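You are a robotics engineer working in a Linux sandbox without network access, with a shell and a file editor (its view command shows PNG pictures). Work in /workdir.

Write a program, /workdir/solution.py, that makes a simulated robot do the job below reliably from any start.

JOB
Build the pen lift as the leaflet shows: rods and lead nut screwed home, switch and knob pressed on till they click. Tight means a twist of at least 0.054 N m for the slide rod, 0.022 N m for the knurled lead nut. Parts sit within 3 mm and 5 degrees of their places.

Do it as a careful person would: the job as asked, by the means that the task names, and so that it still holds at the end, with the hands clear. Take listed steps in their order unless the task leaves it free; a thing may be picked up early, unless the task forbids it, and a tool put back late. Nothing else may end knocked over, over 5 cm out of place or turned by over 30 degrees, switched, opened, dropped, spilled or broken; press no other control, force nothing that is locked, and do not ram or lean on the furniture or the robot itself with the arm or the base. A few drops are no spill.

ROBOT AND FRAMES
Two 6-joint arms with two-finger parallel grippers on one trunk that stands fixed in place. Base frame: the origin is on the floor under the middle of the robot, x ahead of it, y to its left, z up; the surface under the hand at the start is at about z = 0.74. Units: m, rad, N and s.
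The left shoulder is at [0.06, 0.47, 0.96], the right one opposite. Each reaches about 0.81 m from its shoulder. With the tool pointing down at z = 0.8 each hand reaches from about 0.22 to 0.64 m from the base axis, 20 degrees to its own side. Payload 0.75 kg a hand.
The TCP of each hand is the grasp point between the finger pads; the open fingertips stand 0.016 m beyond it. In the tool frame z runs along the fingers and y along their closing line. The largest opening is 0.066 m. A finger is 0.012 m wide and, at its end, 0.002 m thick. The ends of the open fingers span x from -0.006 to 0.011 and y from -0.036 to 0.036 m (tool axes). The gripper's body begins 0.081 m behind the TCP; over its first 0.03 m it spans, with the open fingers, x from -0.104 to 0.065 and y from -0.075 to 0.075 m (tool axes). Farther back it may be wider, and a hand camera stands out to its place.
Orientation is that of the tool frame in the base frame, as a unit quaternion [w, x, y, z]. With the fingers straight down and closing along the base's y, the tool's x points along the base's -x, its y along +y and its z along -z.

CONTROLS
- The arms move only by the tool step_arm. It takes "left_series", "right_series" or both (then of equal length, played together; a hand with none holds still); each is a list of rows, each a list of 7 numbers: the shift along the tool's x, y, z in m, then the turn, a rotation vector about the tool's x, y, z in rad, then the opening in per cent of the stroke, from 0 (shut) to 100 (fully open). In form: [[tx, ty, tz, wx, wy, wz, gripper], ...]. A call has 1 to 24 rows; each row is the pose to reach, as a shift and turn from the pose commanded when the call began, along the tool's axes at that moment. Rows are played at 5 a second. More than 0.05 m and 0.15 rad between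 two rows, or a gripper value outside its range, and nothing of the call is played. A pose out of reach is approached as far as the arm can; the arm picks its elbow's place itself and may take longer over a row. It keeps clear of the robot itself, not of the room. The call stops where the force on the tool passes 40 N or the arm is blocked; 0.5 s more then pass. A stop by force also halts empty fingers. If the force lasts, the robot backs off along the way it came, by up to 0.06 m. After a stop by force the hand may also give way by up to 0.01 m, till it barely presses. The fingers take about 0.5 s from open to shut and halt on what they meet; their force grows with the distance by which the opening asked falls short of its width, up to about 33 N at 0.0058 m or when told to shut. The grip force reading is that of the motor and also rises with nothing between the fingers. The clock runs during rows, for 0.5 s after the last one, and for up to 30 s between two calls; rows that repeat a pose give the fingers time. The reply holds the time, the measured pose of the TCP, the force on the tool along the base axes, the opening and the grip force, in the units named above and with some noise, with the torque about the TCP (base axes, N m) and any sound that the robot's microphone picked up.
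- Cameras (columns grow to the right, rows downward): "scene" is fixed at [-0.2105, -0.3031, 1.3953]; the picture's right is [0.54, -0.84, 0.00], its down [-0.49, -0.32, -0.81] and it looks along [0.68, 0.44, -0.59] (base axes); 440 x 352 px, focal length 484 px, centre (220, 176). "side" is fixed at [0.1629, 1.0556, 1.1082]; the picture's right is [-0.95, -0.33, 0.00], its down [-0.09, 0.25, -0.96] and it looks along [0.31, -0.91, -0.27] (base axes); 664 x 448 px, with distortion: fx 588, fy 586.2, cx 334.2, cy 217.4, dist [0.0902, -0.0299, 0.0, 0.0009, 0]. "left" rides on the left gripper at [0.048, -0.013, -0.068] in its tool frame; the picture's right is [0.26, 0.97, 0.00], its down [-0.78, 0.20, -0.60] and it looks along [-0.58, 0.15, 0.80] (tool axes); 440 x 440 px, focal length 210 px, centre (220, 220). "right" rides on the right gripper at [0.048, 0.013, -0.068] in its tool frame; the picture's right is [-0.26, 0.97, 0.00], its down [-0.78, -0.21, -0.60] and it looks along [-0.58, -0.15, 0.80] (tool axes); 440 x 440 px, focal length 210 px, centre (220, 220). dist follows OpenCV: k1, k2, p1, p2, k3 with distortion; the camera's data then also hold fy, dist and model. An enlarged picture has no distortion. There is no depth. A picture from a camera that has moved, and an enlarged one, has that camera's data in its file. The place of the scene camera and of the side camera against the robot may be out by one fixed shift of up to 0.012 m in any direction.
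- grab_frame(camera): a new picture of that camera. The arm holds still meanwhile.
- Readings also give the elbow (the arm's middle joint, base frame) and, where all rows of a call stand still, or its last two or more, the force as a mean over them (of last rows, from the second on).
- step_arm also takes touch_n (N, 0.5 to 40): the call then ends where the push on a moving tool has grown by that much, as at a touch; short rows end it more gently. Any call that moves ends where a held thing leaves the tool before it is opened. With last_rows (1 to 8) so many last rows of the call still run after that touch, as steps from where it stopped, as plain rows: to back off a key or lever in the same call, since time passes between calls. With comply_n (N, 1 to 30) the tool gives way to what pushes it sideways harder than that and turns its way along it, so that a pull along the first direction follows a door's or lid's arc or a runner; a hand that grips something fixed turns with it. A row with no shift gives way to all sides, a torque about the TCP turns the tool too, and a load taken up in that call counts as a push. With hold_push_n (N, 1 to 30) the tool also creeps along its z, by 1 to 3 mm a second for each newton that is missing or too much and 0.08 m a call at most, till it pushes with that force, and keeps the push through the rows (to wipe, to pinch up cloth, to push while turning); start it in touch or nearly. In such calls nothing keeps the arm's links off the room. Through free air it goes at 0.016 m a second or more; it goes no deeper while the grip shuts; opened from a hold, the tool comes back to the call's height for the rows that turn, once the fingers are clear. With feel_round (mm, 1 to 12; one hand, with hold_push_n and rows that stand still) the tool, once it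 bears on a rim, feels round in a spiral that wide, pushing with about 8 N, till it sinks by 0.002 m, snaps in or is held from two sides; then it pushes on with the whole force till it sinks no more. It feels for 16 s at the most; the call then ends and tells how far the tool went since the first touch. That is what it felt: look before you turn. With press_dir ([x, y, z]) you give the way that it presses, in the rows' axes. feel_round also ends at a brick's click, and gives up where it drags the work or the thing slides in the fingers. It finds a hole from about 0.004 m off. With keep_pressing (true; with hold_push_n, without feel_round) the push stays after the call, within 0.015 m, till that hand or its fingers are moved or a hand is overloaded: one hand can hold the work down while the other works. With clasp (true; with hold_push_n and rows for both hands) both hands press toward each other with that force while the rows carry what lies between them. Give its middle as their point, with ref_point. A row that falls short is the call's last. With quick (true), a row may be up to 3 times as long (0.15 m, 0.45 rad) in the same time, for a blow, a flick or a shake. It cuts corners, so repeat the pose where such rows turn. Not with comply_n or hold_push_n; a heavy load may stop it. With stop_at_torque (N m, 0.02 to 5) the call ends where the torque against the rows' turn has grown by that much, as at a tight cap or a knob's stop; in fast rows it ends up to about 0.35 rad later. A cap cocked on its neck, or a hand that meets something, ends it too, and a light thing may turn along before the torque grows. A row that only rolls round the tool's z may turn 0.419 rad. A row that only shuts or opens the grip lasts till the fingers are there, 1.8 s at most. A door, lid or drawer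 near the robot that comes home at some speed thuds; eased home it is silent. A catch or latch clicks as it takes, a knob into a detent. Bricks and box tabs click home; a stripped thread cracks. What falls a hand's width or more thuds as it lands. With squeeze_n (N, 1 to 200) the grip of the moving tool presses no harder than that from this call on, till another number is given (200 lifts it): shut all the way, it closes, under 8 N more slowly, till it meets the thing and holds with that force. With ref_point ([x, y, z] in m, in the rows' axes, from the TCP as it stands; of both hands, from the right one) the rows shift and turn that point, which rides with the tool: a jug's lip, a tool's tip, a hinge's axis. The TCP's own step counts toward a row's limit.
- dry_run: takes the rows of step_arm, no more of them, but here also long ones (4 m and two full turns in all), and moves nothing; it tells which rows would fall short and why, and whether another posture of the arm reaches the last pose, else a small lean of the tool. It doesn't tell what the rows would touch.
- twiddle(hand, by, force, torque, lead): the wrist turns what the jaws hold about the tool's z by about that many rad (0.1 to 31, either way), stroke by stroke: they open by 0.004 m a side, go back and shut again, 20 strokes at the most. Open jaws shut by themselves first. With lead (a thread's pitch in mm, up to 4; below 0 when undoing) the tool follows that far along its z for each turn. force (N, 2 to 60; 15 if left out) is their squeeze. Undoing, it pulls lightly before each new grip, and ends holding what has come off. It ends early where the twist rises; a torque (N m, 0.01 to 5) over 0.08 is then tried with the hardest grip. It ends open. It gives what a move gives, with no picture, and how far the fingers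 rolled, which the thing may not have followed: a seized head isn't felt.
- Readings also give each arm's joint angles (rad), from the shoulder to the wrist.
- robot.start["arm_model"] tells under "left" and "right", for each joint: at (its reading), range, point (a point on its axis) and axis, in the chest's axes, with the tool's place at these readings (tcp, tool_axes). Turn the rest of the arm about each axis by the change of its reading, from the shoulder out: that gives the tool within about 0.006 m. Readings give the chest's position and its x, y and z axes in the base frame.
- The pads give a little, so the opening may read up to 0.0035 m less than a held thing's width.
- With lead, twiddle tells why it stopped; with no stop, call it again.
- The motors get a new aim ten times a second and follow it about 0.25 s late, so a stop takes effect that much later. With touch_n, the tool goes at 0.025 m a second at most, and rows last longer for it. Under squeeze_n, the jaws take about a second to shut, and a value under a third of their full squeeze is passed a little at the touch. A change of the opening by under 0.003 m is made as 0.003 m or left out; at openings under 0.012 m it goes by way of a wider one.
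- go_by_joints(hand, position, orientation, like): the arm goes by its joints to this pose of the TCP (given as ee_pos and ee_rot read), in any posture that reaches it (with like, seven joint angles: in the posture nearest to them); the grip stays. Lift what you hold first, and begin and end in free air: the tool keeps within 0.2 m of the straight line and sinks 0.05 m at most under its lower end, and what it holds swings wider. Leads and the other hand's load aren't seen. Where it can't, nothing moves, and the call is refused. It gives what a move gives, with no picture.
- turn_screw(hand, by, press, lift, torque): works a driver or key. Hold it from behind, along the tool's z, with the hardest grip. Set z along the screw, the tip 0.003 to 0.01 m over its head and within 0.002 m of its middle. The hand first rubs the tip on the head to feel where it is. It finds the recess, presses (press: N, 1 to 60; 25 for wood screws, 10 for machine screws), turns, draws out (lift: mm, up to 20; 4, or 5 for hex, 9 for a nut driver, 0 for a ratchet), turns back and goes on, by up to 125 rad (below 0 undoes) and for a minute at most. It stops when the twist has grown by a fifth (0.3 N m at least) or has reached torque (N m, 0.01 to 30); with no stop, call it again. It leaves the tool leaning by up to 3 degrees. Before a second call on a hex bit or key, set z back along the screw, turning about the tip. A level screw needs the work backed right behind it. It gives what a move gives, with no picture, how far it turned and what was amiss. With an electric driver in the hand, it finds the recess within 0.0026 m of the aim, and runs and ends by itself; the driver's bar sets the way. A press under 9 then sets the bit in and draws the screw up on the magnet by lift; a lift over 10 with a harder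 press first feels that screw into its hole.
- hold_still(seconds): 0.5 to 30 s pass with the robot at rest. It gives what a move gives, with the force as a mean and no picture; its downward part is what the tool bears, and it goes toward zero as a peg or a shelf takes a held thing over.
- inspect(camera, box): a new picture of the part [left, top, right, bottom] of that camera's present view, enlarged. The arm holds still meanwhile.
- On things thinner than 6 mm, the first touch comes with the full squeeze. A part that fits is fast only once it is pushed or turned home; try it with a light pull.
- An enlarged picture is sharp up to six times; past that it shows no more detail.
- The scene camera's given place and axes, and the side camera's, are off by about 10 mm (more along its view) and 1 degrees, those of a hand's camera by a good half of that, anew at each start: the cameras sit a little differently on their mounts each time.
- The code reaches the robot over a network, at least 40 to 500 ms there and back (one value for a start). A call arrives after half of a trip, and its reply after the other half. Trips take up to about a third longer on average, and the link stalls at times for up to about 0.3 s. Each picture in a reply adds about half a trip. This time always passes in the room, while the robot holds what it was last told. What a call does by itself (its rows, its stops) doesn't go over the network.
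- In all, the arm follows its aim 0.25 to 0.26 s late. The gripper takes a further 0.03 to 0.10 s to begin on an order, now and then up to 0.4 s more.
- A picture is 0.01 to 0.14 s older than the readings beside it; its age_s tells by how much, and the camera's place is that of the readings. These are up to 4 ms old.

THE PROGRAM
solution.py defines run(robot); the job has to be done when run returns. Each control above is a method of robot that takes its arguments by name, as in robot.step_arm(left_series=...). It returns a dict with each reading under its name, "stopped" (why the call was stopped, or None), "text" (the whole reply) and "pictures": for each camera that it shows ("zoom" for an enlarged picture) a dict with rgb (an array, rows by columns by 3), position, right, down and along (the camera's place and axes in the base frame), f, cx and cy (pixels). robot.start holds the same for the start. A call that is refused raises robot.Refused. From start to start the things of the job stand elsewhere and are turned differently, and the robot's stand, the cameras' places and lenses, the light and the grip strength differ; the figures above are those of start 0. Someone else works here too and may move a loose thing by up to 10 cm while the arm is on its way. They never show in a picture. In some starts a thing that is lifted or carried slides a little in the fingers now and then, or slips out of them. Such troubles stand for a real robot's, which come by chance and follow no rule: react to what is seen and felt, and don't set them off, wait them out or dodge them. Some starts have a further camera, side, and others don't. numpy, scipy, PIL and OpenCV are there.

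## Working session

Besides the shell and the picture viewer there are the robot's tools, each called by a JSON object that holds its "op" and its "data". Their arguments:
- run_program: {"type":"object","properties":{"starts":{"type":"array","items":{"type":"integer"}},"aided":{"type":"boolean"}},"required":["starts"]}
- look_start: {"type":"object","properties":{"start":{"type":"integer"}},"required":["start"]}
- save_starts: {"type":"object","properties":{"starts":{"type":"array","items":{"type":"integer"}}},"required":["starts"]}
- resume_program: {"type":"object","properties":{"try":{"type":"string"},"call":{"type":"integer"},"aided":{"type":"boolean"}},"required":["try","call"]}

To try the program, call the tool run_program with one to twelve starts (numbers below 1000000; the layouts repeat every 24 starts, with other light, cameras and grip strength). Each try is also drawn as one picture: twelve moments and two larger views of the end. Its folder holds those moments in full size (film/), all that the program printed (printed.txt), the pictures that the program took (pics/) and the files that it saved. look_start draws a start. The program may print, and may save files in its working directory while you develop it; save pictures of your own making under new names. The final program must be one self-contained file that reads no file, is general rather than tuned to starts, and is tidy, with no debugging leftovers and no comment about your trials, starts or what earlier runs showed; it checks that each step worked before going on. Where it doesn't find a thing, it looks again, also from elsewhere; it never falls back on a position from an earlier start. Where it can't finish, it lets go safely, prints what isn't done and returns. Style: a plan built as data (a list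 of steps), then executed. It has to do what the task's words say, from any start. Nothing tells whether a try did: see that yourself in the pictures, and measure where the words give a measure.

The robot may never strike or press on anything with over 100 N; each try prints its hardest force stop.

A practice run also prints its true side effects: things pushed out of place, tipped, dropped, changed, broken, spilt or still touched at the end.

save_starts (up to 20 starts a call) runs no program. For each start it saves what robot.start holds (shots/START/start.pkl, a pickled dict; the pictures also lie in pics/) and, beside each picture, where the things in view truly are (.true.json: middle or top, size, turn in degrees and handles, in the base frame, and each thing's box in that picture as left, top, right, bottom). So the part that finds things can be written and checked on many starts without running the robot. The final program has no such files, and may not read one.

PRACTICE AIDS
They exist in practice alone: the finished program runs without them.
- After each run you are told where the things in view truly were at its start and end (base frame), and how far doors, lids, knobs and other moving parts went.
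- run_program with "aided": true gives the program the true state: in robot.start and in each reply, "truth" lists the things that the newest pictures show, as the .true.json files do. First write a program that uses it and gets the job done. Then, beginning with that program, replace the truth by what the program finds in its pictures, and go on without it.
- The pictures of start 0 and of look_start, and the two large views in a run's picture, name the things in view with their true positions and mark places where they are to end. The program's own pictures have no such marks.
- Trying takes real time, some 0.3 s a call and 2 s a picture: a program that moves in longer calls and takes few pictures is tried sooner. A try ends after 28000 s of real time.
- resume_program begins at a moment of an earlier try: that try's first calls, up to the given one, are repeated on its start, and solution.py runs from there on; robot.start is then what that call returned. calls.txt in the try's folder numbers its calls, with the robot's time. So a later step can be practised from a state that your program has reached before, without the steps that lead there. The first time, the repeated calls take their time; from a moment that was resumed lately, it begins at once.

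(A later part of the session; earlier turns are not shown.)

```bash
cd /workdir; cat src/i_grasp.py src/k_look.py
```

```text
# ---------------------------------------------------------------- choosing grasps

PITCHES = np.radians([0, 10, -10, 20, -20, 30, -30, 38, -38, 45, -45, 55, -55])
HOVER = 35 * MM
RELAY = 3.0


def tilt_of(pose):
    return float(np.arccos(np.clip(pose[2, 2], -1, 1)))


def plainest(kind, pose):
    """Of the poses that look alike, the one with the top highest and, for a round part, a level y axis."""
    if kind.flips and pose[2, 2] < 0:
        pose = pose @ frame(EZ * kind.height, turn(EX * np.pi))
    if kind.folds == 0:
        pose = pose @ frame(R=turn(EZ * np.arctan2(pose[2, 1], pose[2, 0])))
    return pose


def awkwardness(arm, pose):
    """Grows as the arm gets near its full stretch or the ends of its joints."""
    q = arm.joints_for(pose, 0.997)
    stretch = norm(pose[:3, 3] - pose[:3, 2] * arm.kin.hand - arm.kin.shoulder) / (arm.kin.upper + arm.kin.fore)
    return max(stretch - 0.94, 0) / 0.04 + max(0.5 - q[4], 0) * 3 + 0.2 * abs(q[3]) + max(abs(q[5]) - 2.6, 0) * 3


def tightness(room):
    return max(8 * MM - room, 0) ** 2 / (4 * MM) ** 2


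class Grasp:
    """A way to take a part where it lies: the tool's pose, and the part's pose in the tool frame."""

    def __init__(self, arm, thing, pose, width, cost):
        self.arm, self.thing, self.pose, self.width, self.cost = arm, thing, pose, width, cost
        self.hold = inv(pose) @ thing.pose
        self.opening = None
        self.up = unit(EZ - pose[:3, 1] * pose[2, 1])
        self.over = apply(thing.pose, thing.kind.shape.skin)[:, 2].max() - apply(pose, PADS)[2]

    @property
    def hover(self):
        return shifted(self.pose, self.up * max(HOVER, self.over + 18 * MM))

    def is_free(self, bench, *skip):
        """Settles how far the fingers open; False if they have no room."""
        way = [blend(self.pose, self.hover, s) for s in (0, 0.25, 0.6, 1)]
        for gap in (8 * MM, 5 * MM, 3 * MM):
            gap = min(gap, (STROKE - self.width) / 2)
            room = bench.room(self.arm, way, self.width + 2 * gap, *skip)
            if room is None:
                return False
            if room > 0.4 * MM:
                rooms = [bench.room(self.arm, [shifted(self.pose, EZ * 5 * MM)], width, self.thing, *skip)
                         for width in (self.width, self.width + 2 * gap)]
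                if None not in rooms and min(rooms) > (2.5 if gap > 4 * MM else 1) * MM:
                    self.opening = self.width + 2 * gap
                    self.cost += tightness(min(*rooms, gap + 2 * MM))
                    return True
        return False


def grasps_of(arm, thing):
    """All grasps of a part that the arm can reach, the easiest first."""
    found = []
    for point, closing, width in thing.kind.pinches:
        y = thing.pose[:3, :3] @ closing
        lever = norm((apply(thing.pose, point) - thing.middle)[:2])
        if abs(y[2]) > 0.5 or lever * thing.kind.weight > 0.05:
            continue
        z = unit(y * y[2] - EZ)
        tips = apply(thing.pose, point) - EZ * 1.5 * MM * np.sin(tilt_of(thing.pose)) ** 2
        for side in (1, -1):
            for pitch in PITCHES:
                R = np.c_[side * np.cross(y, z), side * y, z] @ turn(EY * pitch)
                pose = frame(tips - R @ PADS + EZ * 3 * MM * abs(np.sin(pitch)) * (point[2] < 5 * MM), R)
                if arm.joints_for(pose) is not None:
                    found.append(Grasp(arm, thing, pose, width, 2 * abs(pitch) + 4 * abs(y[2]) + awkwardness(arm, pose)))
    return sorted(found, key=lambda grasp: grasp.cost)


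def lean_of(hold):
    """How far the hand leans when the part in it is upright."""
    return float(np.arccos(np.clip(-hold[2, 2], -1, 1)))


def way_in(bench, arm, step, hold, width):
    """The best turn of a held part for a step: cost, the part's pose on the base, height of release. Or None."""
    if lean_of(hold) > step.pitch + np.radians(4):
        return None
    best, count = None, step.kind.folds or 16
    for k in range(count):
        seat = step.seat @ frame(R=turn(EZ * 2 * np.pi * k / count))
        home = bench.base.pose @ seat @ inv(hold)
        top = shifted(home, EZ * (step.entries[0] + 12 * MM))
        if arm.joints_for(top) is None:
            continue
        for fall in np.linspace(0, step.fall, 1 + int(np.ceil(step.fall / 0.007))):
            low = shifted(home, EZ * (fall + 3 * MM))
            room = bench.room(arm, [low, blend(low, top, 0.5), top], width + 8 * MM)
            if room is not None and room > 2.5 * MM:
                cost = tightness(room) + awkwardness(arm, top) + fall / 0.02 + 0.3 * abs(seat[0, :3] @ hold[0, :3])
                cost += max(arm.kin.side * arm.joints_for(top)[5] + 2.2, 0) / 2 if step.lead else 0
                if best is None or cost < best[0]:
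                    best = cost, seat, fall
                if room > 8 * MM:
                    break
    return best


def landing(kind, hold):
    """A held part's pose at rest over the origin: upright if the hand can lean that far, else lying. Or None."""
    back = -hold[2, :3]
    side = unit(np.cross(hold[1, :3], EZ))
    side = (np.round(side) if kind.folds else side) * np.sign(side @ back)
    for up in (EZ, side):
        if up @ back > np.cos(np.radians(60)):
            R = swing(up, EZ)
            return frame(-R @ kind.middle * [1, 1, 0] - EZ * (kind.shape.skin @ R[2]).min(), R)
    return None


def resting_places(bench, thing, rest, fitter):
    """Places to set a part down, with a cost that is low where the fitting arm can take it up well."""
    kind = thing.kind
    if kind.name in HOLDERS and rest[2, 2] > 0.9:
        return [(0.0, p) for p in bench.holders(kind) if bench.gaps(np.r_[p + EZ * 0.07, 0][None], thing)[0] > 0.01]
    with bench.as_planned():
        spots = bench.spots(thing)
    spare = spots[:, 3] - np.linalg.norm(apply(rest, kind.shape.skin)[:, :2], axis=1).max() * (0.6 if kind.radius > 0.06 else 1)
    reach = np.linalg.norm(spots[:, :2] - fitter.kin.shoulder[:2], axis=1)
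    centre = (bench.planned[0][1] if bench.planned else bench.base.pose)[:2, 3]
    from_base = np.linalg.norm(spots[:, :2] - centre, axis=1)
    away = np.linalg.norm(spots[:, :3] - thing.middle, axis=1)
    cost = (np.maximum(0.025 - spare, 0) / 0.012 + np.maximum(np.abs(reach - 0.43) - 0.1, 0) ** 2 / 0.04 ** 2
            + np.maximum(0.15 - from_base, 0) / 0.03 + away + np.maximum(0.1 - away, 0) / 0.03)
    return [(cost[i], spots[i, :3]) for i in np.argsort(cost) if spare[i] > 6 * MM and cost[i] < 40]


def way_down(bench, arm, thing, hold, width, fitter):
    """The best way to set a held part down: cost and the part's pose there. Or None."""
    rest = landing(thing.kind, hold)
    if rest is None:
        return None
    tool = rest @ inv(hold)
    turns = [frame(R=turn(EZ * a)) for a in np.arange(12) * np.pi / 6]
    wrists = np.array([apply(T @ tool, -EZ * arm.kin.hand) for T in turns]) + EZ * HOVER - arm.kin.shoulder
    skin = thing.kind.shape.skin[apply(rest, thing.kind.shape.skin)[:, 2] > 5 * MM]
    best, tried = None, []
    for cost, place in resting_places(bench, thing, rest, fitter):
        if len(tried) > 25 or best and cost > best[0]:
            break
        within = np.linalg.norm(wrists + place, axis=1) < 0.975 * (arm.kin.upper + arm.kin.fore)
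        if not within.any() or any(norm(place - other) < 0.015 for other in tried):
            continue
        tried.append(place)
        for index in np.flatnonzero(within):
            pose = shifted(turns[index] @ rest, place)
            low = pose @ inv(hold)
            top = shifted(low, EZ * HOVER)
            if arm.joints_for(top) is None or best and cost + awkwardness(arm, top) > best[0]:
                continue
            room = bench.room(arm, [shifted(low, EZ * 7 * MM), top], width + 10 * MM, thing)
            clear = thing.kind.name in HOLDERS or bench.gaps(balls_at(pose, skin), thing).min() > 4.5 * MM
            if room is not None and room > 4 * MM and clear:
                total = cost + awkwardness(arm, top) + tightness(room)
                best = (total, pose) if best is None or total < best[0] else best
    return best and (best[0] + RELAY * (1 if rest[2, 2] > 0.9 else 3), best[1])


def working_place(bench, arm):
    """The nearest pose, along a free way, at which the arm can work straight down on all of the base."""
    start, skin = bench.base.pose, BASE.shape.skins[0]
    skin = skin[(np.abs(skin[:, :2]) > [0.08, 0.05]).any(1) & (skin[:, 2] < 0.008)]
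    wrists = np.array([[ROD_X, ROD_Y, 150], [-ROD_X, ROD_Y, 150], [0, ROD_Y, 205]]) * MM + EZ * arm.kin.hand
    front = table_grid(bench.CELL, 0)[np.argmax(bench.bare.mean(1) > 0.2), 0, 0]

    def cost(pose):
        stretch = np.linalg.norm(apply(pose, wrists) - arm.kin.shoulder, axis=1).max() / (arm.kin.upper + arm.kin.fore)
        return 10 * max(stretch - 0.965, 0) + norm((pose - start)[:3, 3]) + 0.1 * abs(yaw_of(inv(start) @ pose))

    def gap(pose):
        points = apply(pose, skin)
        clear = bench.gaps(balls_at(pose, skin), *bench.things, table=False).min()
        return min(clear, points[:, 0].min() - front - 0.02)

    poses = [shifted(start @ frame(R=turn(EZ * yaw)), [x, y, 0]) for x in np.arange(0, -0.2, -0.01)
             for y in np.arange(-2, 6) * 0.01 for yaw in (0, -0.1, 0.1)]
    needed = min(8 * MM, gap(start) - MM)
    return next(pose for pose in sorted(poses, key=cost) if all(gap(blend(start, pose, s)) > needed for s in (1, 0.5)))


def best_grasp(bench, arms, things, step=None, *skip):
    """The grasp that brings one of these parts nearest to being fitted; without a step, to being set aside."""
    best, least = None, np.inf
    grasps = [grasp for thing in things for arm in arms for grasp in grasps_of(arm, thing)]

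    def is_direct(grasp):
        return step is not None and grasp.arm is arms[0] and lean_of(grasp.hold) < step.pitch + np.radians(2)

    def at_least(grasp):
        return grasp.cost + RELAY * (0 if is_direct(grasp) else 1 if lean_of(grasp.hold) < np.radians(60) else 3)

    ways = {}
    for grasp in sorted(grasps, key=at_least):
        if at_least(grasp) > least - 0.2:
            break
        alike = grasp.hold[:3, 2:] if grasp.thing.kind.folds == 0 else grasp.hold[:3]
        key = grasp.arm, grasp.thing, (np.round(alike, 2) + 0.0).tobytes()
        if grasp.cost + ways.get(key, 0) > least - 0.2 or not grasp.is_free(bench, *skip):
            continue
        if key not in ways:
            way = (is_direct(grasp) and way_in(bench, grasp.arm, step, grasp.hold, grasp.width)
                   or way_down(bench, grasp.arm, grasp.thing, grasp.hold, grasp.width, arms[0]))
            ways[key] = way[0] if way else np.inf
        if grasp.cost + ways[key] < least:
            best, least = grasp, grasp.cost + ways[key]
    return best


# ---------------------------------------------------------------- looking over the table

# For each hand: the point of the table it points at, its turn about itself and its lean to the side.
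VANTAGES = {
    "right": [(0.33, -0.32, 0, 0), (0.55, -0.32, 1.0, 0), (0.66, -0.24, -0.3, 0), (0.57, -0.1, -1.0, 0),
              (0.35, -0.1, -2.2, 0.3), (0.42, -0.12, -0.7, -0.3), (0.45, 0.08, 0.8, 0), (0.42, -0.1, 2.3, 0.2)],
    "left": [(0.35, 0.1, 0, 0), (0.56, 0.1, 1.0, 0), (0.57, 0.3, -1.0, 0), (0.35, 0.3, -2.2, 0.3),
             (0.35, 0.5, -1.2, -0.3), (0.58, 0.48, 0, 0), (0.68, 0.52, -0.8, 0), (0.55, 0.66, 1.2, 0),
             (0.42, 0.42, 2.4, 0.3), (0.45, 0.2, 2.2, -0.3)],
}


def vantage(arm, x, y, roll, side):
    """A tool pose high over the table that points at a spot, leaning outward as far as the reach demands."""
    spot = np.array([x, y, TABLE])
    out = np.arctan2(*(spot - arm.kin.shoulder)[1::-1])
    for lean in np.arange(0, 1.2, 0.05):
        R = turn(heading(out) * side - heading(out + np.pi / 2) * lean) @ tool_axes(out + np.pi + roll)
        pose = frame(spot - R[:, 2] * max(0.25, 0.245 / -R[2, 2]), R)
        if arm.joints_for(pose, 0.96) is not None:
            break
    return pose


class Surveyor:
    """Moves the arms about and keeps the bench up to date with what their cameras see."""

    def __init__(self, robot):
        self.robot = robot
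        self.left, self.right = self.arms = [Arm(robot, "left"), Arm(robot, "right")]
        self.bench = Bench()

    def park(self, arm):
        place = frame([0.3, 1.2 * arm.kin.shoulder[1], 1.03], tool_axes(np.pi))
        if norm(arm.pose[:3, 3] - place[:3, 3]) > 0.05:
            self.move(arm, place)

    def move(self, arm, goal):
        if not arm.aim_known:
            arm.restate_aim()
        arm.follow(self.bench.route(arm, goal, arm.load))

    def travel(self, arm, goal, opening=None):
        """Moves a hand with the other one out of the way; its fingers close up before it, and open after it."""
        self.park(self.right if arm is self.left else self.left)
        opening = arm.opening if opening is None else opening
        arm.opening = min(opening, arm.opening) if arm.pose[2, 3] > self.bench.level + 0.2 else arm.opening
        self.move(arm, goal)
        if opening != arm.opening:
            arm.grip(opening)

    def overview(self, near=None):
        """Views of the whole table, or of the part of it round a point."""
        views = []
        for arm in (self.right, self.left):
            for x, y, roll, side in VANTAGES[arm.hand]:
                if near is None or norm(near[:2] - [x, y]) < 0.22:
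                    self.travel(arm, vantage(arm, x, y, roll, side), STROKE)
                    size = arm.whole.size[0]
                    views += [arm.look(), arm.look_in((size / 2, size / 4), size / 2) if near is None else arm.look(near, 0.13)]
            if arm.mat is None:
                arm.mat = mat_hue([view for view in views if view.arm is arm])
        return [tint(view) for view in views]

    def close_ups(self, things):
        """Enlarged views of each of these things from several sides."""
        lenses, views = [], []
        for arm in (self.left, self.right):
            for spot in VANTAGES[arm.hand][::-1]:
                lenses.append(arm.lens(vantage(arm, *spot)))
                lenses[-1].arm, lenses[-1].things = arm, []
        for thing in things:
            most = 5 if thing.kind is MOTOR else 2 if thing.kind.span > 0.05 else 3
            for lens in best_views(lenses, thing.middle, thing.kind.span + 5 * MM, self.bench.solids(thing), most):
                lens.things.append(thing)
        for lens in lenses:
            if lens.things:
                self.travel(lens.arm, lens.pose @ inv(lens.arm.mount), STROKE)
                views += [tint(lens.arm.look(thing.middle, thing.kind.span + 25 * MM)) for thing in lens.things]
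        return views

    def search(self, views):
        """Finds the missing parts in these views, and makes sure of each one from close by."""
        bench, before, examined = self.bench, list(self.bench.things), []
        for last in (False, False, True):
            known = list(bench.things)
            new = find_parts(views, bench) + bench.things[len(known):]
            log("found", *["%s %.2f;" % (t.kind.name, getattr(t, "score", [0])[0]) for t in new])  #D
            new = [t for t in new if all(norm(t.middle - place) > 0.015 for place in examined)]
            if last or not new:
                break
            examined += [t.middle for t in new]
            views = views + self.close_ups(new)
            bench.things = [t for t in bench.things if t not in new]
        for motor in set(bench.loose(MOTOR)) - set(before):
            turn_to_label(motor, views)

    def look_for(self, kind, near=None):
        for place in [near] * (near is not None) + [None]:
            if self.bench.lacks(kind):
                self.search(self.overview(place))

    def front_views(self, point):
        """Looks at a point of the pen lift from the front, from one side after another; yields each fit of the whole."""
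        arm, bench = self.left, self.bench
        for side in (-0.3, 0.3, -0.9):
            azimuth = yaw_of(bench.base.pose) - np.pi / 2 + side
            R = tool_axes(azimuth, -0.4)
            pose = frame(apply(bench.base.pose, point) + 0.125 * heading(azimuth) + 0.15 * EZ - R @ arm.mount[:3, 3], R)
            poses = [shifted(pose, EZ * lift) for lift in (0, 0.025, 0.05, 0.08)]
            pose = next((p for p in poses if (bench.room(arm, [p], STROKE) or 0) > 0.012), None)
            if pose is not None:
                self.travel(arm, pose, 0.05)
                shape = bench.assembly()
                view = arm.look_at(apply(bench.base.pose, shape.skin), 10 * MM)
                guesses = [bench.base.pose @ frame(R=turn(EZ * yaw)) for yaw in (0, -0.04, 0.04, -0.09, 0.09)]
                fit = best_fit([view], shape, guesses, spread(5, 0.01, 2, 0.1), 15 * MM, bench.solids(*bench.fitted()), cell=MM)
                show("front", view, shape, fit, bench.base.pose)  #D
                if fit.support > 0.35:
                    bench.move_base(upright(*fit.pose[:2, 3], bench.level, yaw_of(fit.pose)))
                    yield Fit([view], shape, fit.pose, spread(3, 0.5), reach=MM, screens=bench.solids(*bench.fitted()))

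    def find_base(self):
        bench = self.bench
        if next(self.front_views(np.array([0, 0, 0.04])), None) is None:
            views, things = self.overview(bench.base.pose[:3, 3]), bench.things
            bench.things = bench.loose()
            found = find_parts(views, bench, [[BASE]]) + bench.loose(BASE)
            bench.things = things
            if not found:
                raise Trouble("the base is not to be seen")
            bench.move_base(upright(*found[0].pose[:2, 3], bench.level, yaw_of(found[0].pose)))

    def height_in_place(self, thing, seat, highest):
        """How far over its seat a part is seen, and the view that shows it; None if it isn't there."""
        kind, best = thing.kind, None
        for whole in self.front_views(apply(seat, kind.middle)):
            place, screens = whole.pose @ seat, [(self.bench.assembly(), whole.pose)]
            for top in (15 * MM, highest + 6 * MM):
                skin = apply(place, kind.shape.skin)
                view = self.left.look_at(np.vstack([skin, skin + EZ * top]), 10 * MM)
                fits = [Fit([view], kind.shape, shifted(place, EZ * z), spread(0.4, 0.5, 2, 3), reach=1.2 * MM, screens=screens)
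                        for z in np.arange(0, top, 3 * MM)]
                fit = max(fits, key=lambda f: f.support - min(4 * abs(f.pose[2, 3] - place[2, 3]), 0.06))
                show("placed " + kind.name, view, kind.shape, fit, place)  #D
                if fit.support > (best[0] if best else 0.33):
                    best = fit.support, (fit.pose - place)[2, 3], view.seen_from(thing.pose @ inv(fit.pose) @ view.pose)
                if fit.support > 0.45:
                    return best[1:]
        return best and best[1:]

    def survey(self):
        """Calibrates both arms on the boards and the base, and finds the leaflet and the parts."""
        bench, views = self.bench, self.overview()
        wholes, board = views[::2], board_shape()

        def recalibrate(sightings, marks, looseness=1.0):
            marks, disagreement = calibrate(self.arms, sightings, marks, looseness)
            log("calibrated", len(sightings), disagreement, self.left.offsets * 1e3, self.right.offsets * 1e3)  #D
            for view in views:
                view.pose = view.arm.pose_at(view.q) @ view.arm.mount
            bench.level = marks[0][2, 3]
            bench.fixtures[:2] = zip((holder_board_shape(), peg_board_shape()), marks)
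            return marks

        marks = find_boards(wholes, TABLE)
        marks = recalibrate(rough_sightings(wholes, board, marks), marks, 4)
        for error in (5, 3):
            marks = recalibrate(fine_sightings(views, [board, board], marks, error), marks)
        bench.fixtures.append((leaflet_shape(), find_leaflet(wholes, bench.level, (marks[0] + marks[1])[1, 3] / 2)))
        bench.bare = votes(wholes, [patches(view, "mat") for view in wholes],
                           table_grid(bench.CELL, bench.level)) > 0.6
        find_parts(views, bench, [[BASE]])
        if bench.lacks(BASE):
            raise Trouble("the base is not to be seen")
        bench.base = bench.things[0]
        bench.base.seat = np.eye(4)
        marks.append(bench.base.pose)
        bench.move_base(recalibrate(fine_sightings(views, [board, board, BASE.shape], marks, 3), marks)[2])
        self.search(views)
```

```bash
cd /workdir; cat src/j_find.py; cat tools/lg.sh tools/ed.py tools/dbg.py; cat tools/dev.py
```

```text
# ---------------------------------------------------------------- finding the parts

# Ranges of log(red / green), log(blue / green) and log(green), each taken relative to the mat's.
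COLOURS = {
    "mat": [(-0.07, 0.07), (-0.07, 0.07), (-0.9, 0.6)],
    "grey": [(0.14, 0.33), (-0.03, 0.24), (-0.8, 2.0)],
    "dark": [(0.06, 0.45), (-0.12, 0.35), (-5.0, -0.55)],
    "orange": [(0.64, 3.0), (-3.0, -0.22), (-3.0, 1.0)],
    "brass": [(0.2, 0.55), (-3.0, -0.47), (-3.0, 1.0)],
    "red": [(0.42, 3.0), (-0.08, 0.5), (-3.0, 1.0)],
    "blue": [(-3.0, 0.2), (0.42, 3.0), (-3.0, 1.0)],
    "green": [(-3.0, -0.17), (-3.0, -0.13), (-3.0, 1.0)],
}


def hues(rgb):
    r, g, b = np.moveaxis(np.log(rgb + np.float32(3)), -1, 0)
    return np.stack([r - g, b - g, g], -1)


def mat_hue(views):
    """The commonest greenish colour in these views."""
    found = hues(np.vstack([view.smooth[view.free][::37] for view in views]))
    return np.median(found[(found[:, 0] < -0.08) & (found[:, 1] < 0.1)], axis=0)


def tint(view):
    """Notes the mat's colour in a view, and for each pixel which of the colours it has (one bit each)."""
    tints = hues(view.smooth) - view.arm.mat
    mat = tints[view.free & (np.abs(tints[..., :2]).max(2) < 0.06)]
    brighter = np.float32([0, 0, np.percentile(mat[:, 2], 60) if len(mat) > 4000 else 0])
    view.mat = view.arm.mat + brighter
    view.colours = np.packbits([share_of(tints - brighter, name) > 0.5 for name in COLOURS], 0, "little")[0]
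    return view


def patches(view, colour):
    return (view.colours >> list(COLOURS).index(colour) & 1).astype(np.float32)


def share_of(tints, *colours):
    """How well each pixel matches one of the colours, from 0 to 1."""
    channels = cv2.split(tints)
    outside = [np.max([np.maximum(low - c, c - high) for c, (low, high) in zip(channels, COLOURS[name])], 0)
               for name in colours]
    return np.clip(1 - np.min(outside, 0) / 0.06, 0, 1)


def find_leaflet(views, level, middle):
    """The leaflet's pose: it leans back from its foot, behind the gap between the boards."""
    along = np.linspace(-0.2, 0.2, 21)
    sheet = [[x, y, 0] for x in along for y in (0.006, 0.015)] + [[x, y, 0] for x in (-0.203, 0.203) for y in along[11:]]
    around = [[x, y, 0] for x in along for y in (-0.008, -0.02)] + [[x, y, 0] for x in (-0.222, 0.222) for y in along[11:]]
    poses = [frame([x, middle + y, level], turn(EZ * (yaw - np.pi / 2)) @ turn(EX * np.pi / 3))
             for x in np.arange(0.48, 0.8, 0.01) for y in np.arange(-0.15, 0.15, 0.02)
             for yaw in np.arange(-0.24, 0.25, 0.04)]
    paper = votes(views, [patches(view, "grey") for view in views],
                  np.array([apply(pose, sheet + around) for pose in poses]))
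    pose = poses[np.argmax(paper[:, :len(sheet)].mean(1) - paper[:, len(sheet):].mean(1))]
    return Fit(views, leaflet_shape(), pose, spread(10, 0.3, 2, 0.5), reach=12 * MM, pivot=np.zeros(3)).pose


def unexplained(view, bench, colours):
    """The share of these colours in a view, but for the known things that have them."""
    total = 0
    for colour in colours:
        share = patches(view, colour)
        (holders, board), _, (sheet, leaflet) = bench.fixtures
        known = [(sheet.points, leaflet)] + [(skin, board) for skin in holders.skins[1:4] if colour in ("grey", "dark")]
        known += [(skin, t.pose) for t in bench.things if t.hold is None and colour in (*t.kind.colours, t.kind.seal)
                  for skin in t.kind.shape.skins[t.kind is BASE and colour == "dark":]]
        for skin, pose in known:
            points = apply(pose, skin)
            uv = view.project(points[view.depth(points) > 0.02])
            if len(uv):
                hull = cv2.convexHull(uv.round().astype(np.int32))
                cv2.polylines(cv2.fillConvexPoly(share, hull, 0), [hull], True, 0, int(view.f / 100))
        total = np.maximum(total, share)
    return cv2.morphologyEx(np.uint8(255 * total), cv2.MORPH_OPEN, np.ones((3, 3)))


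def blobs(views, bench, kind):
    """Places where the views agree on a patch of a part's colours and size, the clearest first."""
    images = [unexplained(view, bench, kind.colours + [kind.seal] * bool(kind.seal)) for view in views]
    grid, best = table_grid(bench.CELL, bench.level), 0
    width = int(np.median(np.ptp(kind.shape.bounds, axis=0)) / bench.CELL)
    blur = 0.55 * kind.span / bench.CELL
    for z in np.array([9, 16, 23, 31, 40]) * MM:
        share = (votes(views, images, grid + EZ * z) / 255) ** 2
        share = cv2.morphologyEx(share, cv2.MORPH_TOPHAT, np.ones((width + 3,) * 2))
        best = np.maximum(best, cv2.GaussianBlur(share, (0, 0), blur) - cv2.GaussianBlur(share, (0, 0), 3 * blur))
    globals()["BEST"] = best  #D
    ground = bench.bare | (bench.gaps(balls_at(frame(EZ * 0.012), grid.reshape(-1, 3)), table=False)
                           < 0.012).reshape(bench.bare.shape)
    ground = cv2.morphologyEx(ground.astype(np.uint8), cv2.MORPH_CLOSE, np.ones((width + 8 | 1,) * 2)) > 0
    ground &= ndimage.binary_erosion(np.outer(bench.bare.mean(1) > 0.2, bench.bare.mean(0) > 0.1), iterations=4)
    for thing in bench.loose():
        ground &= np.linalg.norm((grid - thing.middle)[..., :2], axis=2) > 0.011
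    peaks = (best == ndimage.maximum_filter(best, 5)) & (best > 0.02) & ground
    return list(grid[peaks][np.argsort(-best[peaks])][:12 if kind.radius < 0.03 else 4])


def attitudes(kind, upright):
    """The ways in which a part may be turned where it rests."""
    count = 36 if kind.radius > 0.05 else 24 if kind.folds else 12
    headings = [turn(EZ * 2 * np.pi * i / count) for i in range(count)]
    if upright:
        return headings[:count // kind.folds] if kind.folds else [np.eye(3)]
    tips = [EX * np.pi / 2] + [EY * np.pi / 2] * (kind is SWITCH) + [EX * np.pi] * (kind.height < 0.05 and not kind.flips)
    tips += [EX * 0.4, EX * 0.8] * (kind.radius < 0.03)
    return [R @ turn(tip) for tip in tips for R in headings]


def best_views(views, centre, radius, screens, most):
    """The views that show a place sharply, wholly and from different sides."""
    ring = centre + radius * np.array([heading(a) for a in range(6)] + [0 * EZ] * 3)
    merits, sides = [], unit(np.array([view.pose[:3, 3] for view in views]) - centre)
    for view, side in zip(views, sides):
        shown = view.shows(view.project(ring))
        for shape, at in screens if shown.any() else ():
            shown &= ~shape.hides(apply(inv(at), view.pose[:3, 3]), apply(inv(at), ring + 0.012 * side))
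        merits.append(shown.mean() ** 3 * min(view.f * MM / max(view.depth(centre), 0.05), 3) * side[2] ** 2)
    merits, chosen = np.array(merits), []
    while len(chosen) < most and merits.max() > 0.05 + 0.15 * (len(chosen) > 1) * (chosen and chosen[0][0] or 0):
        i = merits.argmax()
        chosen.append((merits[i], views[i]))
        merits *= np.minimum(np.linalg.norm(sides - sides[i], axis=1) / 0.5, 1)
    return [view for _, view in chosen]


class Sighting:
    """The pose near a place in which a kind of part best explains the colours and edges of several views."""
    PAD = 22

    def __init__(self, views, bench, kind, place):
        self.kind, self.level, self.place = kind, bench.level, place
        self.cell = max(0.8 * MM, kind.radius / 50)
        self.score, self.pose = -1.0, None
        self.centre = place + EZ * (kind.middle[2] + 8 * MM)
        self.screens = [(shape, pose) for shape, pose in bench.solids() if norm(pose[:2, 3] - place[:2]) < 0.2]
        self.views = best_views(views, self.centre, 0.7 * kind.span, self.screens, 4)
        self.levels = bench.levels_near(place, 0.02 if kind.name in HOLDERS else kind.radius)

    @lru_cache(maxsize=1)
    def maps(self):
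        """The shifts to try, their prior scores, and for each view its edges, colours and the cell of each shift."""
        kind, pad, maps = self.kind, self.PAD, []
        heights = np.arange(self.levels[0] - 2 * MM, self.level + 24 * MM, MM)
        across = np.arange(-13, 14) * self.cell
        shifts = np.stack(np.meshgrid(across, across, heights - self.level - 8 * MM), -1).reshape(-1, 3)
        afloat = np.abs(shifts[:, 2:] + self.level + 8 * MM - self.levels).min(1)
        for view in self.views:
            cut = view.towards(self.centre, self.cell, int(1.2 * kind.radius / self.cell) + pad)
            colours = [np.pad(np.where(cut.free, share_of(hues(cut.smooth) - view.mat, *paint), np.float32(0.3)), pad)
                       for paint in [kind.colours] + [[kind.seal]] * bool(kind.seal)]
            cells = np.clip(np.round(shifts @ cut.pose[:3, :2] / self.cell) + pad, 0, 2 * pad).astype(int)
            maps.append((cut, EdgeMap(cut, 1, pad - 1), colours, cells @ [1, 2 * pad + 1]))
        return shifts, -0.06 * np.clip(afloat / (2 * MM) - 0.75, 0, 1), maps

    def colour_scores(self, cut, colours, pose):
        """How well the colour covers the faces that look up, and ends at the outline."""
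        shape, back = self.kind.shape, inv(pose)
        eye, rays = apply(back, cut.pose[:3, 3]), cut.ray(np.indices(cut.size // 2).T * 2 + 0.5) @ pose[:3, :3]
        reach = shape.first_hit(eye, eye + rays.reshape(-1, 3)).reshape(rays.shape[:2])
        covered = np.isfinite(reach)
        hits = eye + rays[covered] * reach[covered, None]
        up = shape.distance(hits + pose[2, :3] * MM) > 0.5 * MM
        paint = np.full(covered.shape, -1)
        paint[covered] = np.where(up, bool(self.kind.seal) & (np.hypot(*hits.T[:2]) < 8 * MM), -1)
        filled = ndimage.binary_fill_holes(covered).astype(np.float32)
        around = cv2.dilate(filled, np.ones((5, 5))) - filled
        total = 0
        for index, colour in enumerate(colours):
            kernel = np.float32((paint == index) / max(up.sum(), 1) - 0.6 * around / max(around.sum(), 1))
            kernel = cv2.resize(kernel / 4, tuple(cut.size.tolist()), interpolation=cv2.INTER_NEAREST)
            total = total + cv2.matchTemplate(colour, kernel, cv2.TM_CCORR)
        return total

    def consider(self, R):
        kind = self.kind
        pose = frame(self.place - R @ kind.middle * [1, 1, 0] + EZ * (8 * MM - (kind.shape.skin @ R[2]).min()), R)
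        shifts, prior, maps = self.maps()
        total = prior + 0.03 * (R[2, 2] > 0.999)
        for cut, edges, colour, cells in maps:
            scores = edges.scores(*visible_edges(cut, kind.shape, pose)[2:], 90) + 0.4 * self.colour_scores(cut, colour, pose)
            total += (scores + cv2.dilate(scores, np.ones((3, 3)))).ravel()[cells] / 2 / max(len(maps), 2)
        if total.max() > self.score:
            self.score, self.pose = float(total.max()), shifted(pose, shifts[total.argmax()])

    def search(self, upright):
        for R in attitudes(self.kind, upright):
            self.consider(R)
        return self

    def climb(self):
        for step in (4, 4, 2, 1):
            for axis in np.eye(3)[:3 if self.kind.folds else 2]:
                R = self.pose[:3, :3]
                for sign in (1, -1):
                    self.consider(R @ turn(axis * sign * step * self.cell / self.kind.radius))
        return self

    def refined(self, bench):
        """The fitted pose; set flat and down on the mat or board, unless the part leans on something."""
        kind = self.kind
        for holder in bench.holders(kind):
            if norm((holder - self.place)[:2]) < MM:
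                return frame(holder)
        pose, evidence = joint_fit(self.views, kind.shape, self.climb().pose, self.screens)
        if not kind.flips and kind.height < 0.02:
            over = nudged(pose, np.r_[0, 0, 0, pose[:3, 1] * np.pi], apply(pose, kind.middle))
            over, rival = joint_fit(self.views, kind.shape, over, self.screens)
            self.flip = round(evidence), round(rival), round(pose[2, 2], 1)  #D
            pose = over if rival * (1 + 0.15 * over[2, 2]) > evidence else pose
        up, middle = pose[2, :3], apply(pose, kind.middle)
        face = up * (np.abs(up) == np.abs(up).max()) if kind.folds or abs(up[2]) > 0.7 else up * [1, 1, 0]
        propped = bench.gaps(np.r_[middle, 0][None], far=0.1, table=False)[0] < kind.radius
        self.raw = np.degrees(angle_between(up, face))  #D
        if not propped or angle_between(up, face) < (0.33 if kind.radius < 0.03 else 0.04):
            pose = nudged(pose, np.r_[0, 0, 0, turn_vector(swing(pose[:3, :3] @ face, EZ))], middle)
        afloat = min((apply(pose, kind.shape.skin)[:, 2].min() - level for level in self.levels), key=abs)
        return plainest(kind, shifted(pose, -EZ * afloat * (afloat < 2.8 * MM)))


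def label_shares(views, pose):
    """For each side of the motor, how sure it is that the label is there (up to 1) or not (down to -1)."""
    shares = []
    for side in range(4):
        face = pose @ frame(R=turn(EZ * side * np.pi / 2))
        middle = apply(face, np.array([[x, -21, z] for x in (-7, 0, 7) for z in (16, 19, 22)]) * MM)
        edge = apply(face, np.array([[x, -21, z] for x in (-15, 15) for z in (16, 19, 22)]) * MM)
        total, weight = 0.0, 0.3
        for view in views:
            pixels = -face[:3, 1] @ unit(view.pose[:3, 3] - middle[4]) * view.f * MM / max(view.depth(middle[4]), 0.05)
            if pixels > 0.25 and view.shows(view.project(edge)).all():
                inner, outer = (np.median(view.sample(view.project(points))[:, 1]) + 3 for points in (middle, edge))
                total += pixels ** 2 * np.clip(np.log(inner / outer) / 0.25 - 1, -1, 1)
                weight += pixels ** 2
                globals().setdefault("LAB", []).append((side, pixels, np.log(inner) - view.mat[2], np.log(inner / outer)))  #D
        shares.append(total / weight)
    return np.array(shares)


def turn_to_label(motor, views):
    """Turns the motor's pose so that the label is on its front; True if it was."""
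    shares = label_shares(views, motor.pose)
    log("label", shares * 10)  #D
    motor.pose = motor.pose @ frame(R=turn(EZ * np.pi / 2 * shares.argmax()))
    return shares.argmax() == 0


SEARCH_ORDER = [[BASE], [MOTOR], [CARRIAGE], [BRIDGE], [PEN, ROD],
                [SLEEVE, BUSH, NUT, SWITCH, BUMPER, BEARING, KNOB, WEIGHT]]


def find_parts(views, bench, order=SEARCH_ORDER):
    """Adds the missing parts that the views show to the bench; returns the doubtful ones."""
    def is_open(kind, pose):
        middle = apply(pose, kind.middle)
        return bench.lacks(kind) and all(t.distance(middle) > MM for t in bench.things if t.hold is None)

    def sightings_of(kind, upright):
        in_holder = upright and kind.name in HOLDERS
        places = bench.holders(kind) - EZ * BOARD_TOP if in_holder else blobs(views, bench, kind)
        found = [s.search(upright or kind.name not in HOLDERS)
                 for s in (Sighting(views, bench, kind, place) for place in places) if s.views]
        likely = found[:3] + sorted(found[3:], key=lambda s: -s.score)[:3]
        return found if upright else [s.search(upright=False).climb() for s in likely]

    doubtful = []
    for kinds in order:
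        for upright, enough in ((True, 0.9), (False, 0.76)):
            sightings = [s for kind in kinds if bench.lacks(kind) for s in sightings_of(kind, upright)]
            sightings.sort(key=lambda s: -s.score)
            for sighting in sightings:
                kind = sighting.kind
                if sighting.score > enough - 0.35 * (upright and kind.name in HOLDERS) and is_open(kind, sighting.pose):
                    if upright and kind.radius < 0.03:
                        sighting.search(upright=False)
                    bench.things.append(Thing(kind, sighting.refined(bench)))
                    bench.things[-1].score = sighting.score, len(sighting.views), getattr(sighting, "raw", 0), getattr(sighting, "flip", "")  #D
        for kind in kinds:
            doubtful += [Thing(kind, frame(place)) for place in bench.holders(kind) if is_open(kind, frame(place))]
            doubtful += [Thing(kind, s.pose) for s in sightings if s.kind is kind and s.score > 0.45 and is_open(kind, s.pose)][:2]
    return doubtful
#!/bin/bash
# lg.sh RUN lo hi [grep]
awk -v a=$2 -v b=$3 '$1>=a && $1<=b' /workdir/runs/$1*/log.txt | sed 's/  */ /g; s/\[ /[/g; s/ \]/]/g; s/Traceback (most recent call last)://; s/| line [0-9]*, in//g; s/<run_path>.//; s/ [0-9]*s / /; s/-0\.\([] ]\)/0\1/g; s/\([0-9]\)\.\([] ]\)/\1\2/g' | grep -E "${4:-.}" | cut -c1-${W:-190}
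def sub(p,*pairs):
    p=p if '/' in p else '/workdir/src/'+p; s=open(p).read()
    for a,b in zip(pairs[::2],pairs[1::2]):
        if isinstance(a,tuple): i=s.index(a[0]); j=s.index(a[1],i) if a[1] else len(s); s=s[:i]+b+s[j:]
        else:
            assert a in s,(p,a); s=s.replace(a,b)
    open(p,'w').write(s)
# dbg.py RUN cols scale [lo hi | pattern...]
import sys,glob,os
sys.path.insert(0,'/workdir/tools'); from mont import mont
if os.path.exists('/workdir/view/m.png'): os.remove('/workdir/view/m.png')
F=sorted(glob.glob(f'/workdir/runs/{sys.argv[1]}/dbg/*.jpg') or glob.glob(f'/workdir/runs/{sys.argv[1]}*/dbg/*.jpg')); A=sys.argv[4:]
num=lambda f:int(os.path.basename(f)[:4])
def ok(f,a):
    if ':' in a: lo,hi=map(int,a.split(':')); return lo<=num(f)<=hi
    return num(f)==int(a) if a.isdigit() else a in os.path.basename(f)
if A: F=[f for f in F if any(ok(f,a) for a in A)]
F=F[:60]
import cv2
def sq(f):
    im=cv2.imread(f); h,w=im.shape[:2]; m=min(h,w); return cv2.resize(im[(h-m)//2:(h+m)//2,(w-m)//2:(w+m)//2],(440,440))
mont([sq(f) for f in F],'/workdir/view/m.png',int(sys.argv[2]),float(sys.argv[3]),[f.split('start')[1].split('/')[0]+' '+os.path.basename(f)[:-4] for f in F])
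import sys,pickle,glob,json,os
sys.path.insert(0,'/workdir/tools')
for _f in sorted(glob.glob('/workdir/src/*.py')): exec(compile(open(_f).read(),_f,'exec'))
from mont import mont
exec(open("/workdir/exp/rec.py").read())
np.set_printoptions(precision=2,suppress=True,linewidth=200)
def campose(p):
    U,_,V=np.linalg.svd(np.array([p['right'],p['down'],p['along']]).T); return frame(p['position'],U@V)
def pic(r): return list(r['pictures'].values())[0]
def draw(view,items,s=2,screens=()):
    im=cv2.resize(view.rgb[:,:,::-1],None,fx=s,fy=s,interpolation=cv2.INTER_CUBIC)
    cols=[(255,0,255),(0,255,255),(255,255,0),(0,255,0)]
    for k,(sh,T) in enumerate(items):
        _,_,uv,_=visible_edges(view,sh,T,screens)
        for u in uv: cv2.circle(im,tuple((((u+.5)*s-.5)*16).astype(int).tolist()),10 if s<2 else 16,cols[k%4],-1,cv2.LINE_AA,4)
    return im
def ortho(view,T,x0,x1,y0,y1,z,res):
    X,Y=np.meshgrid(np.arange(x0,x1,res),np.arange(y1,y0,-res))
    uv=view.project(apply(T,np.stack([X,Y,0*X+z],-1)*MM)).astype(np.float32)
    im=cv2.remap(view.rgb[:,:,::-1].copy(),uv,None,cv2.INTER_CUBIC)
    g=10 if res>0.1 else 2
    if res>0.4: g=20
    for x in range(int(np.ceil(x0/g))*g,x1,g):
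        for y in range(int(np.ceil(y0/g))*g,y1,g):
            cv2.circle(im,(int((x-x0)/res),int((y1-y)/res)),2 if x%(5*g)==0 and y%(5*g)==0 else 1,(0,0,255) if x==0 or y==0 else (255,255,0),-1)
    return im
def calls(run):
    f=open(glob.glob(f'/workdir/runs/{run}*/calls.pkl')[0] if not os.path.exists(f'/workdir/runs/{run}/calls.pkl') else f'/workdir/runs/{run}/calls.pkl','rb'); L=[]
    while True:
        try: L.append(pickle.load(f))
        except Exception: return L
def unjpg(p):
    return dict(p,rgb=cv2.imdecode(p['rgb'],1)[:,:,::-1]) if np.ndim(p['rgb'])<3 else p
def readpose(r,h):
    q=r[h+'_ee_rot']; return frame(r[h+'_ee_pos'],Rotation.from_quat([*q[1:],q[0]]).as_matrix())
from plot import plot,grid
NOM=dict(left=np.array([13,1,6,-47,-11,-5])*1e-3,right=np.array([-6,1.4,4.5,22,-3,15])*1e-3)
class Fake:
    def __init__(s,st): s.start=st
def replay(run,nominal=False,upto=None):
    """arms and hand views (with .index, .tag) of a recorded run"""
    L=calls(run)[:upto]; A={h:Arm(Fake(L[0][3]),h) for h in ('left','right')}; V=[]
    if nominal:
        for h in A: A[h].offsets=NOM[h].copy()
    for i,(n,t,kw,r) in enumerate(L):
        if n in('grab_frame','inspect'):
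            if kw['camera'] in A: v=A[kw['camera']].view_of(unjpg(pic(r))); v.index,v.tag=i,t; V.append(v)
        else:
            for a in A.values(): a.take(r)
    return A,V,L
from lay import truth
def surveyed(s):
    C=pickle.load(open('/workdir/view/cal.pkl','rb'))[s]; A,V,L=replay(f'013_start{s}' if s<12 else f'015_start{s}')
    for a,o,m in zip(A.values(),C[0],C[2]): a.offsets,a.mount=o,m
    for v in V: v.pose=v.arm.pose_at(v.q)@v.arm.mount
    return A,V,C[1]
def tinted(s):
    A,V,P=surveyed(s)
    for a in A.values(): a.mat=mat_hue([v for v in V if v.arm is a])
    return A,[tint(v) for v in V],P
def replay_from(run,state):
    """views of a resumed run by call number, with the builder of a saved state"""
    B=restore(Fake(None),f'/workdir/runs/{state}.pkl'); A={a.hand:a for a in B.arms}; V={}
    for i,(n,t,kw,r) in enumerate(calls(run)):
        if n in('grab_frame','inspect'):
            if kw['camera'] in A: V[i]=A[kw['camera']].view_of(unjpg(pic(r))); V[i].width=A[kw['camera']].width
        elif 'left_ee_pos' in r:
            for a in A.values(): a.take(r)
    return B,V
exec(open("/workdir/exp/aid.py").read())
def benched(s):
    A,V,P=tinted(s); b=Bench(); b.level=P[0][2,3]
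    b.fixtures=[(holder_board_shape(),P[0]),(peg_board_shape(),P[1]),(leaflet_shape(),pickle.load(open('/workdir/view/leaflet.pkl','rb'))[s])]
    b.bare=votes(V[::2],[patches(v,'mat') for v in V[::2]],table_grid(.005,b.level))>.6
    return A,V,b
def found(s,b):
    b.things=[Thing(KINDS[n],T) for n,T in pickle.load(open(f'/workdir/view/found{s}.pkl','rb'))]; b.base=b.things[0]; return b.things
```

```bash
cd /workdir; ls runs | tail -8; tools/lg.sh 028_start84 0 2000 | grep -v -E "turned|drift|calibrated|found" | tail -75
```

```text
026_start52
027_start52
028_start72
028_start74
028_start77
028_start78
028_start82
028_start84
617 gripped [-0.1 0.3 -0.8] 18.00 23.00
619 held linear bearing sup 0.61 n 128 [0.9 0.3 -0.7] [-0.1 0.4 0]
621 held linear bearing sup 0.63 n 129 [-0.1 0.1 0.1] [0 0 0]
622 mouth linear bearing sup 0.60 n 74 [-0.2 0.6 0] [0 0 0]
624 over entry [0 -0.1 0.1]
625 entered 77.00 [-1.3 0.9 -5.3]
626 entered 67.00 [-1.3 0 -5]
628 entered 12.00 [-1.1 0 -4.8]
629 down [-1.2 -0.2 0.1]
634 front sup 0.65 n 1058 [-0.4 0.6 0.6] [0 0 0]
635 placed linear bearing sup 0.68 n 119 [0.7 0 -0.8] [0 0.4 0]
635 SAVED 7 at call 635 cpu 167 mem 325
635 == pick linear bearing right cost 1.19 lean 110.00 tilt 90.00
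639 hover linear bearing sup 0.52 n 208 [-1 0.2 0.6] [0 1.3 -0.2]
643 gripped [-0.7 0 0.3] 18.00 23.10
645 held linear bearing sup 0.51 n 163 [-1.2 0 -1] [-1.5 0.9 0.9]
645 put down 9.33 [237 12.7 748.5]
647 held linear bearing sup 0.50 n 163 [-0.1 0 0.1] [0 0.3 0]
650 == pick linear bearing left cost 2.54 lean 60.00 tilt 90.00
652 ** step_arm {'left hand out of reach, approached as far as the arm can': "row 20 (row 20: the arm would meet the robot's body; short by 0.035 m and 0.087 rad)"}
653 hover linear bearing sup 0.00 n 0 [0 0 0] [0 0 0]
653   attempt  fit_part  pick | Trouble: the linear bearing is not where it was
675 == pick linear bearing right cost 3.20 lean 52.00 tilt 90.00
677 ** step_arm {'right hand out of reach, approached as far as the arm can': "row 12 (row 12: the arm would meet the robot's body; short by 0.01 m and 0.122 rad)"}
678 hover linear bearing sup 0.59 n 211 [-1 1.1 -1.2] [0.4 -0.2 -0.3]
679 ** step_arm {'right hand out of reach, approached as far as the arm can': "row 17 (row 17: the arm would meet the robot's body; short by 0.011 m and 0.105 rad)"}
685 ** step_arm {'right hand out of reach, approached as far as the arm can': "row 1 (row 1: the arm would meet the robot's body; short by 0.004 m and 0.052 rad)"}
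687 ** step_arm {'right hand out of reach, approached as far as the arm can': "row 2 (row 2: the arm would meet the robot's body; short by 0.004 m and 0.052 rad)"}
692 gripped [-101.2 52.7 -31.5] 0.00 18.20
692   attempt  fit_part  pick | Trouble: the linear bearing is not between the fingers
695 ** step_arm {'right hand out of reach, approached as far as the arm can': "row 17 (row 17: the arm would meet the robot's body; short by 0.008 m and 0.0 rad)"}
698 ** step_arm {'right hand out of reach, approached as far as the arm can': "row 1 (row 1: the arm would meet the robot's body; short by 0.011 m and 0.122 rad)"}
700 ** step_arm {'stopped': 'stopped in row 3 (right hand): the force on the tool passed its limit at 53 N (the readings are from after the stop); the commanded pose is now the measured one'
700   attempt  recover  find_base  front_views  travel  park  move  follow  play | Trouble: the right arm was stopped: stopped in row 3 (right hand): the force on the tool passed its limit a
703 ** step_arm {'right hand out of reach, approached as far as the arm can': "row 1 (row 1: the arm would meet the robot's body; short by 0.006 m and 0.035 rad)"}
704 ** step_arm {'stopped': "stopped in row 3 (right hand): the force on the tool passed its limit at 50 N (the readings are from after the stop) (hand on the robot's body); the commanded po
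704   attempt  recover  find_base  front_views  travel  park  move  follow  play | Trouble: the right arm was stopped: stopped in row 3 (right hand): the force on the tool passed its limit a
710 front sup 0.65 n 923 [0 -0.8 0.2] [0 0 -0.1]
774 == pick linear bearing left cost 1.57 lean 52.00 tilt 90.00
778 hover linear bearing sup 0.56 n 204 [-1.3 1.1 1] [-0.1 0 -0.1]
786 gripped [-21.3 -7.1 -9.3] 0.00 17.90
786   attempt  fit_part  pick | Trouble: the linear bearing is not between the fingers
808 == pick linear bearing right cost 3.20 lean 52.00 tilt 90.00
810 ** step_arm {'right hand out of reach, approached as far as the arm can': "row 12 (row 12: the arm would meet the robot's body; short by 0.013 m and 0.157 rad)"}
811 hover linear bearing sup 0.59 n 210 [-0.6 1.3 -1] [0.5 -0.3 -0.5]
812 ** step_arm {'right hand out of reach, approached as far as the arm can': "row 17 (row 17: the arm would meet the robot's body; short by 0.003 m and 0.035 rad)"}
820 ** step_arm {'right hand out of reach, approached as far as the arm can': "row 2 (row 2: the arm would meet the robot's body; short by 0.005 m and 0.07 rad)"}
822 ** step_arm {'right hand out of reach, approached as far as the arm can': "row 6 (row 6: the arm would meet the robot's body; short by 0.004 m and 0.052 rad)"}
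825 gripped [-97.8 53.1 -32] 0.00 18.10
825   attempt  fit_part  pick | Trouble: the linear bearing is not between the fingers
827 ** step_arm {'right hand out of reach, approached as far as the arm can': "row 1 (row 1: the arm can't take that pose from this posture; short by 0.0 m and 0.07 rad)"}
828 ** step_arm {'right hand out of reach, approached as far as the arm can': "row 9 (row 9: the arm would meet the robot's body; short by 0.004 m and 0.07 rad)"}
831 ** step_arm {'right hand out of reach, approached as far as the arm can': "row 1 (row 1: the arm would meet the robot's body; short by 0.013 m and 0.122 rad)"}
833 ** step_arm {'stopped': "stopped in row 3 (right hand): the force on the tool passed its limit at 50 N (the readings are from after the stop) (hand on the robot's body); the commanded po
833   attempt  recover  empty_hand  withdraw  glide  follow  play | Trouble: the right arm was stopped: stopped in row 3 (right hand): the force on the tool passed its limit at 50 N (the rea
843 front sup 0.62 n 883 [0.3 0.1 0.2] [0 0 0.1]
907 == pick linear bearing right cost 3.20 lean 52.00 tilt 90.00
909 ** step_arm {'right hand out of reach, approached as far as the arm can': "row 11 (row 11: the arm would meet the robot's body; short by 0.006 m and 0.07 rad)"}
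910 hover linear bearing sup 0.57 n 209 [0.4 1 0.5] [-0.9 0.5 1]
911 ** step_arm {'right hand out of reach, approached as far as the arm can': "row 19 (row 19: the arm would meet the robot's body; short by 0.01 m and 0.105 rad)"}
916 ** step_arm {'right hand out of reach, approached as far as the arm can': "row 24 (row 24: the arm would meet the robot's body; short by 0.004 m and 0.052 rad)"}
919 ** step_arm {'right hand out of reach, approached as far as the arm can': "row 3 (row 3: the arm would meet the robot's body; short by 0.005 m and 0.07 rad)"}
924 gripped [-101.9 51.5 -35.9] 0.00 18.00
924   attempt  fit_part  pick | Trouble: the linear bearing is not between the fingers
925   run  attempt  attempt  fit_part  pick | Trouble: the linear bearing is not between the fingers
926 ** step_arm {'right hand out of reach, approached as far as the arm can': "row 1 (row 1: the arm can't take that pose from this posture; short by 0.0 m and 0.052 rad)"}
927 ** step_arm {'right hand out of reach, approached as far as the arm can': "row 14 (row 14: the arm would meet the robot's body; short by 0.006 m and 0.105 rad)"}
929 ** step_arm {'right hand out of reach, approached as far as the arm can': "row 1 (row 1: the arm would meet the robot's body; short by 0.011 m and 0.122 rad)"}
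930 ** step_arm {'right hand out of reach, approached as far as the arm can': "row 2 (row 2: the arm would meet the robot's body; short by 0.027 m and 0.052 rad)"}
930 END cpu 224 mem 325
```

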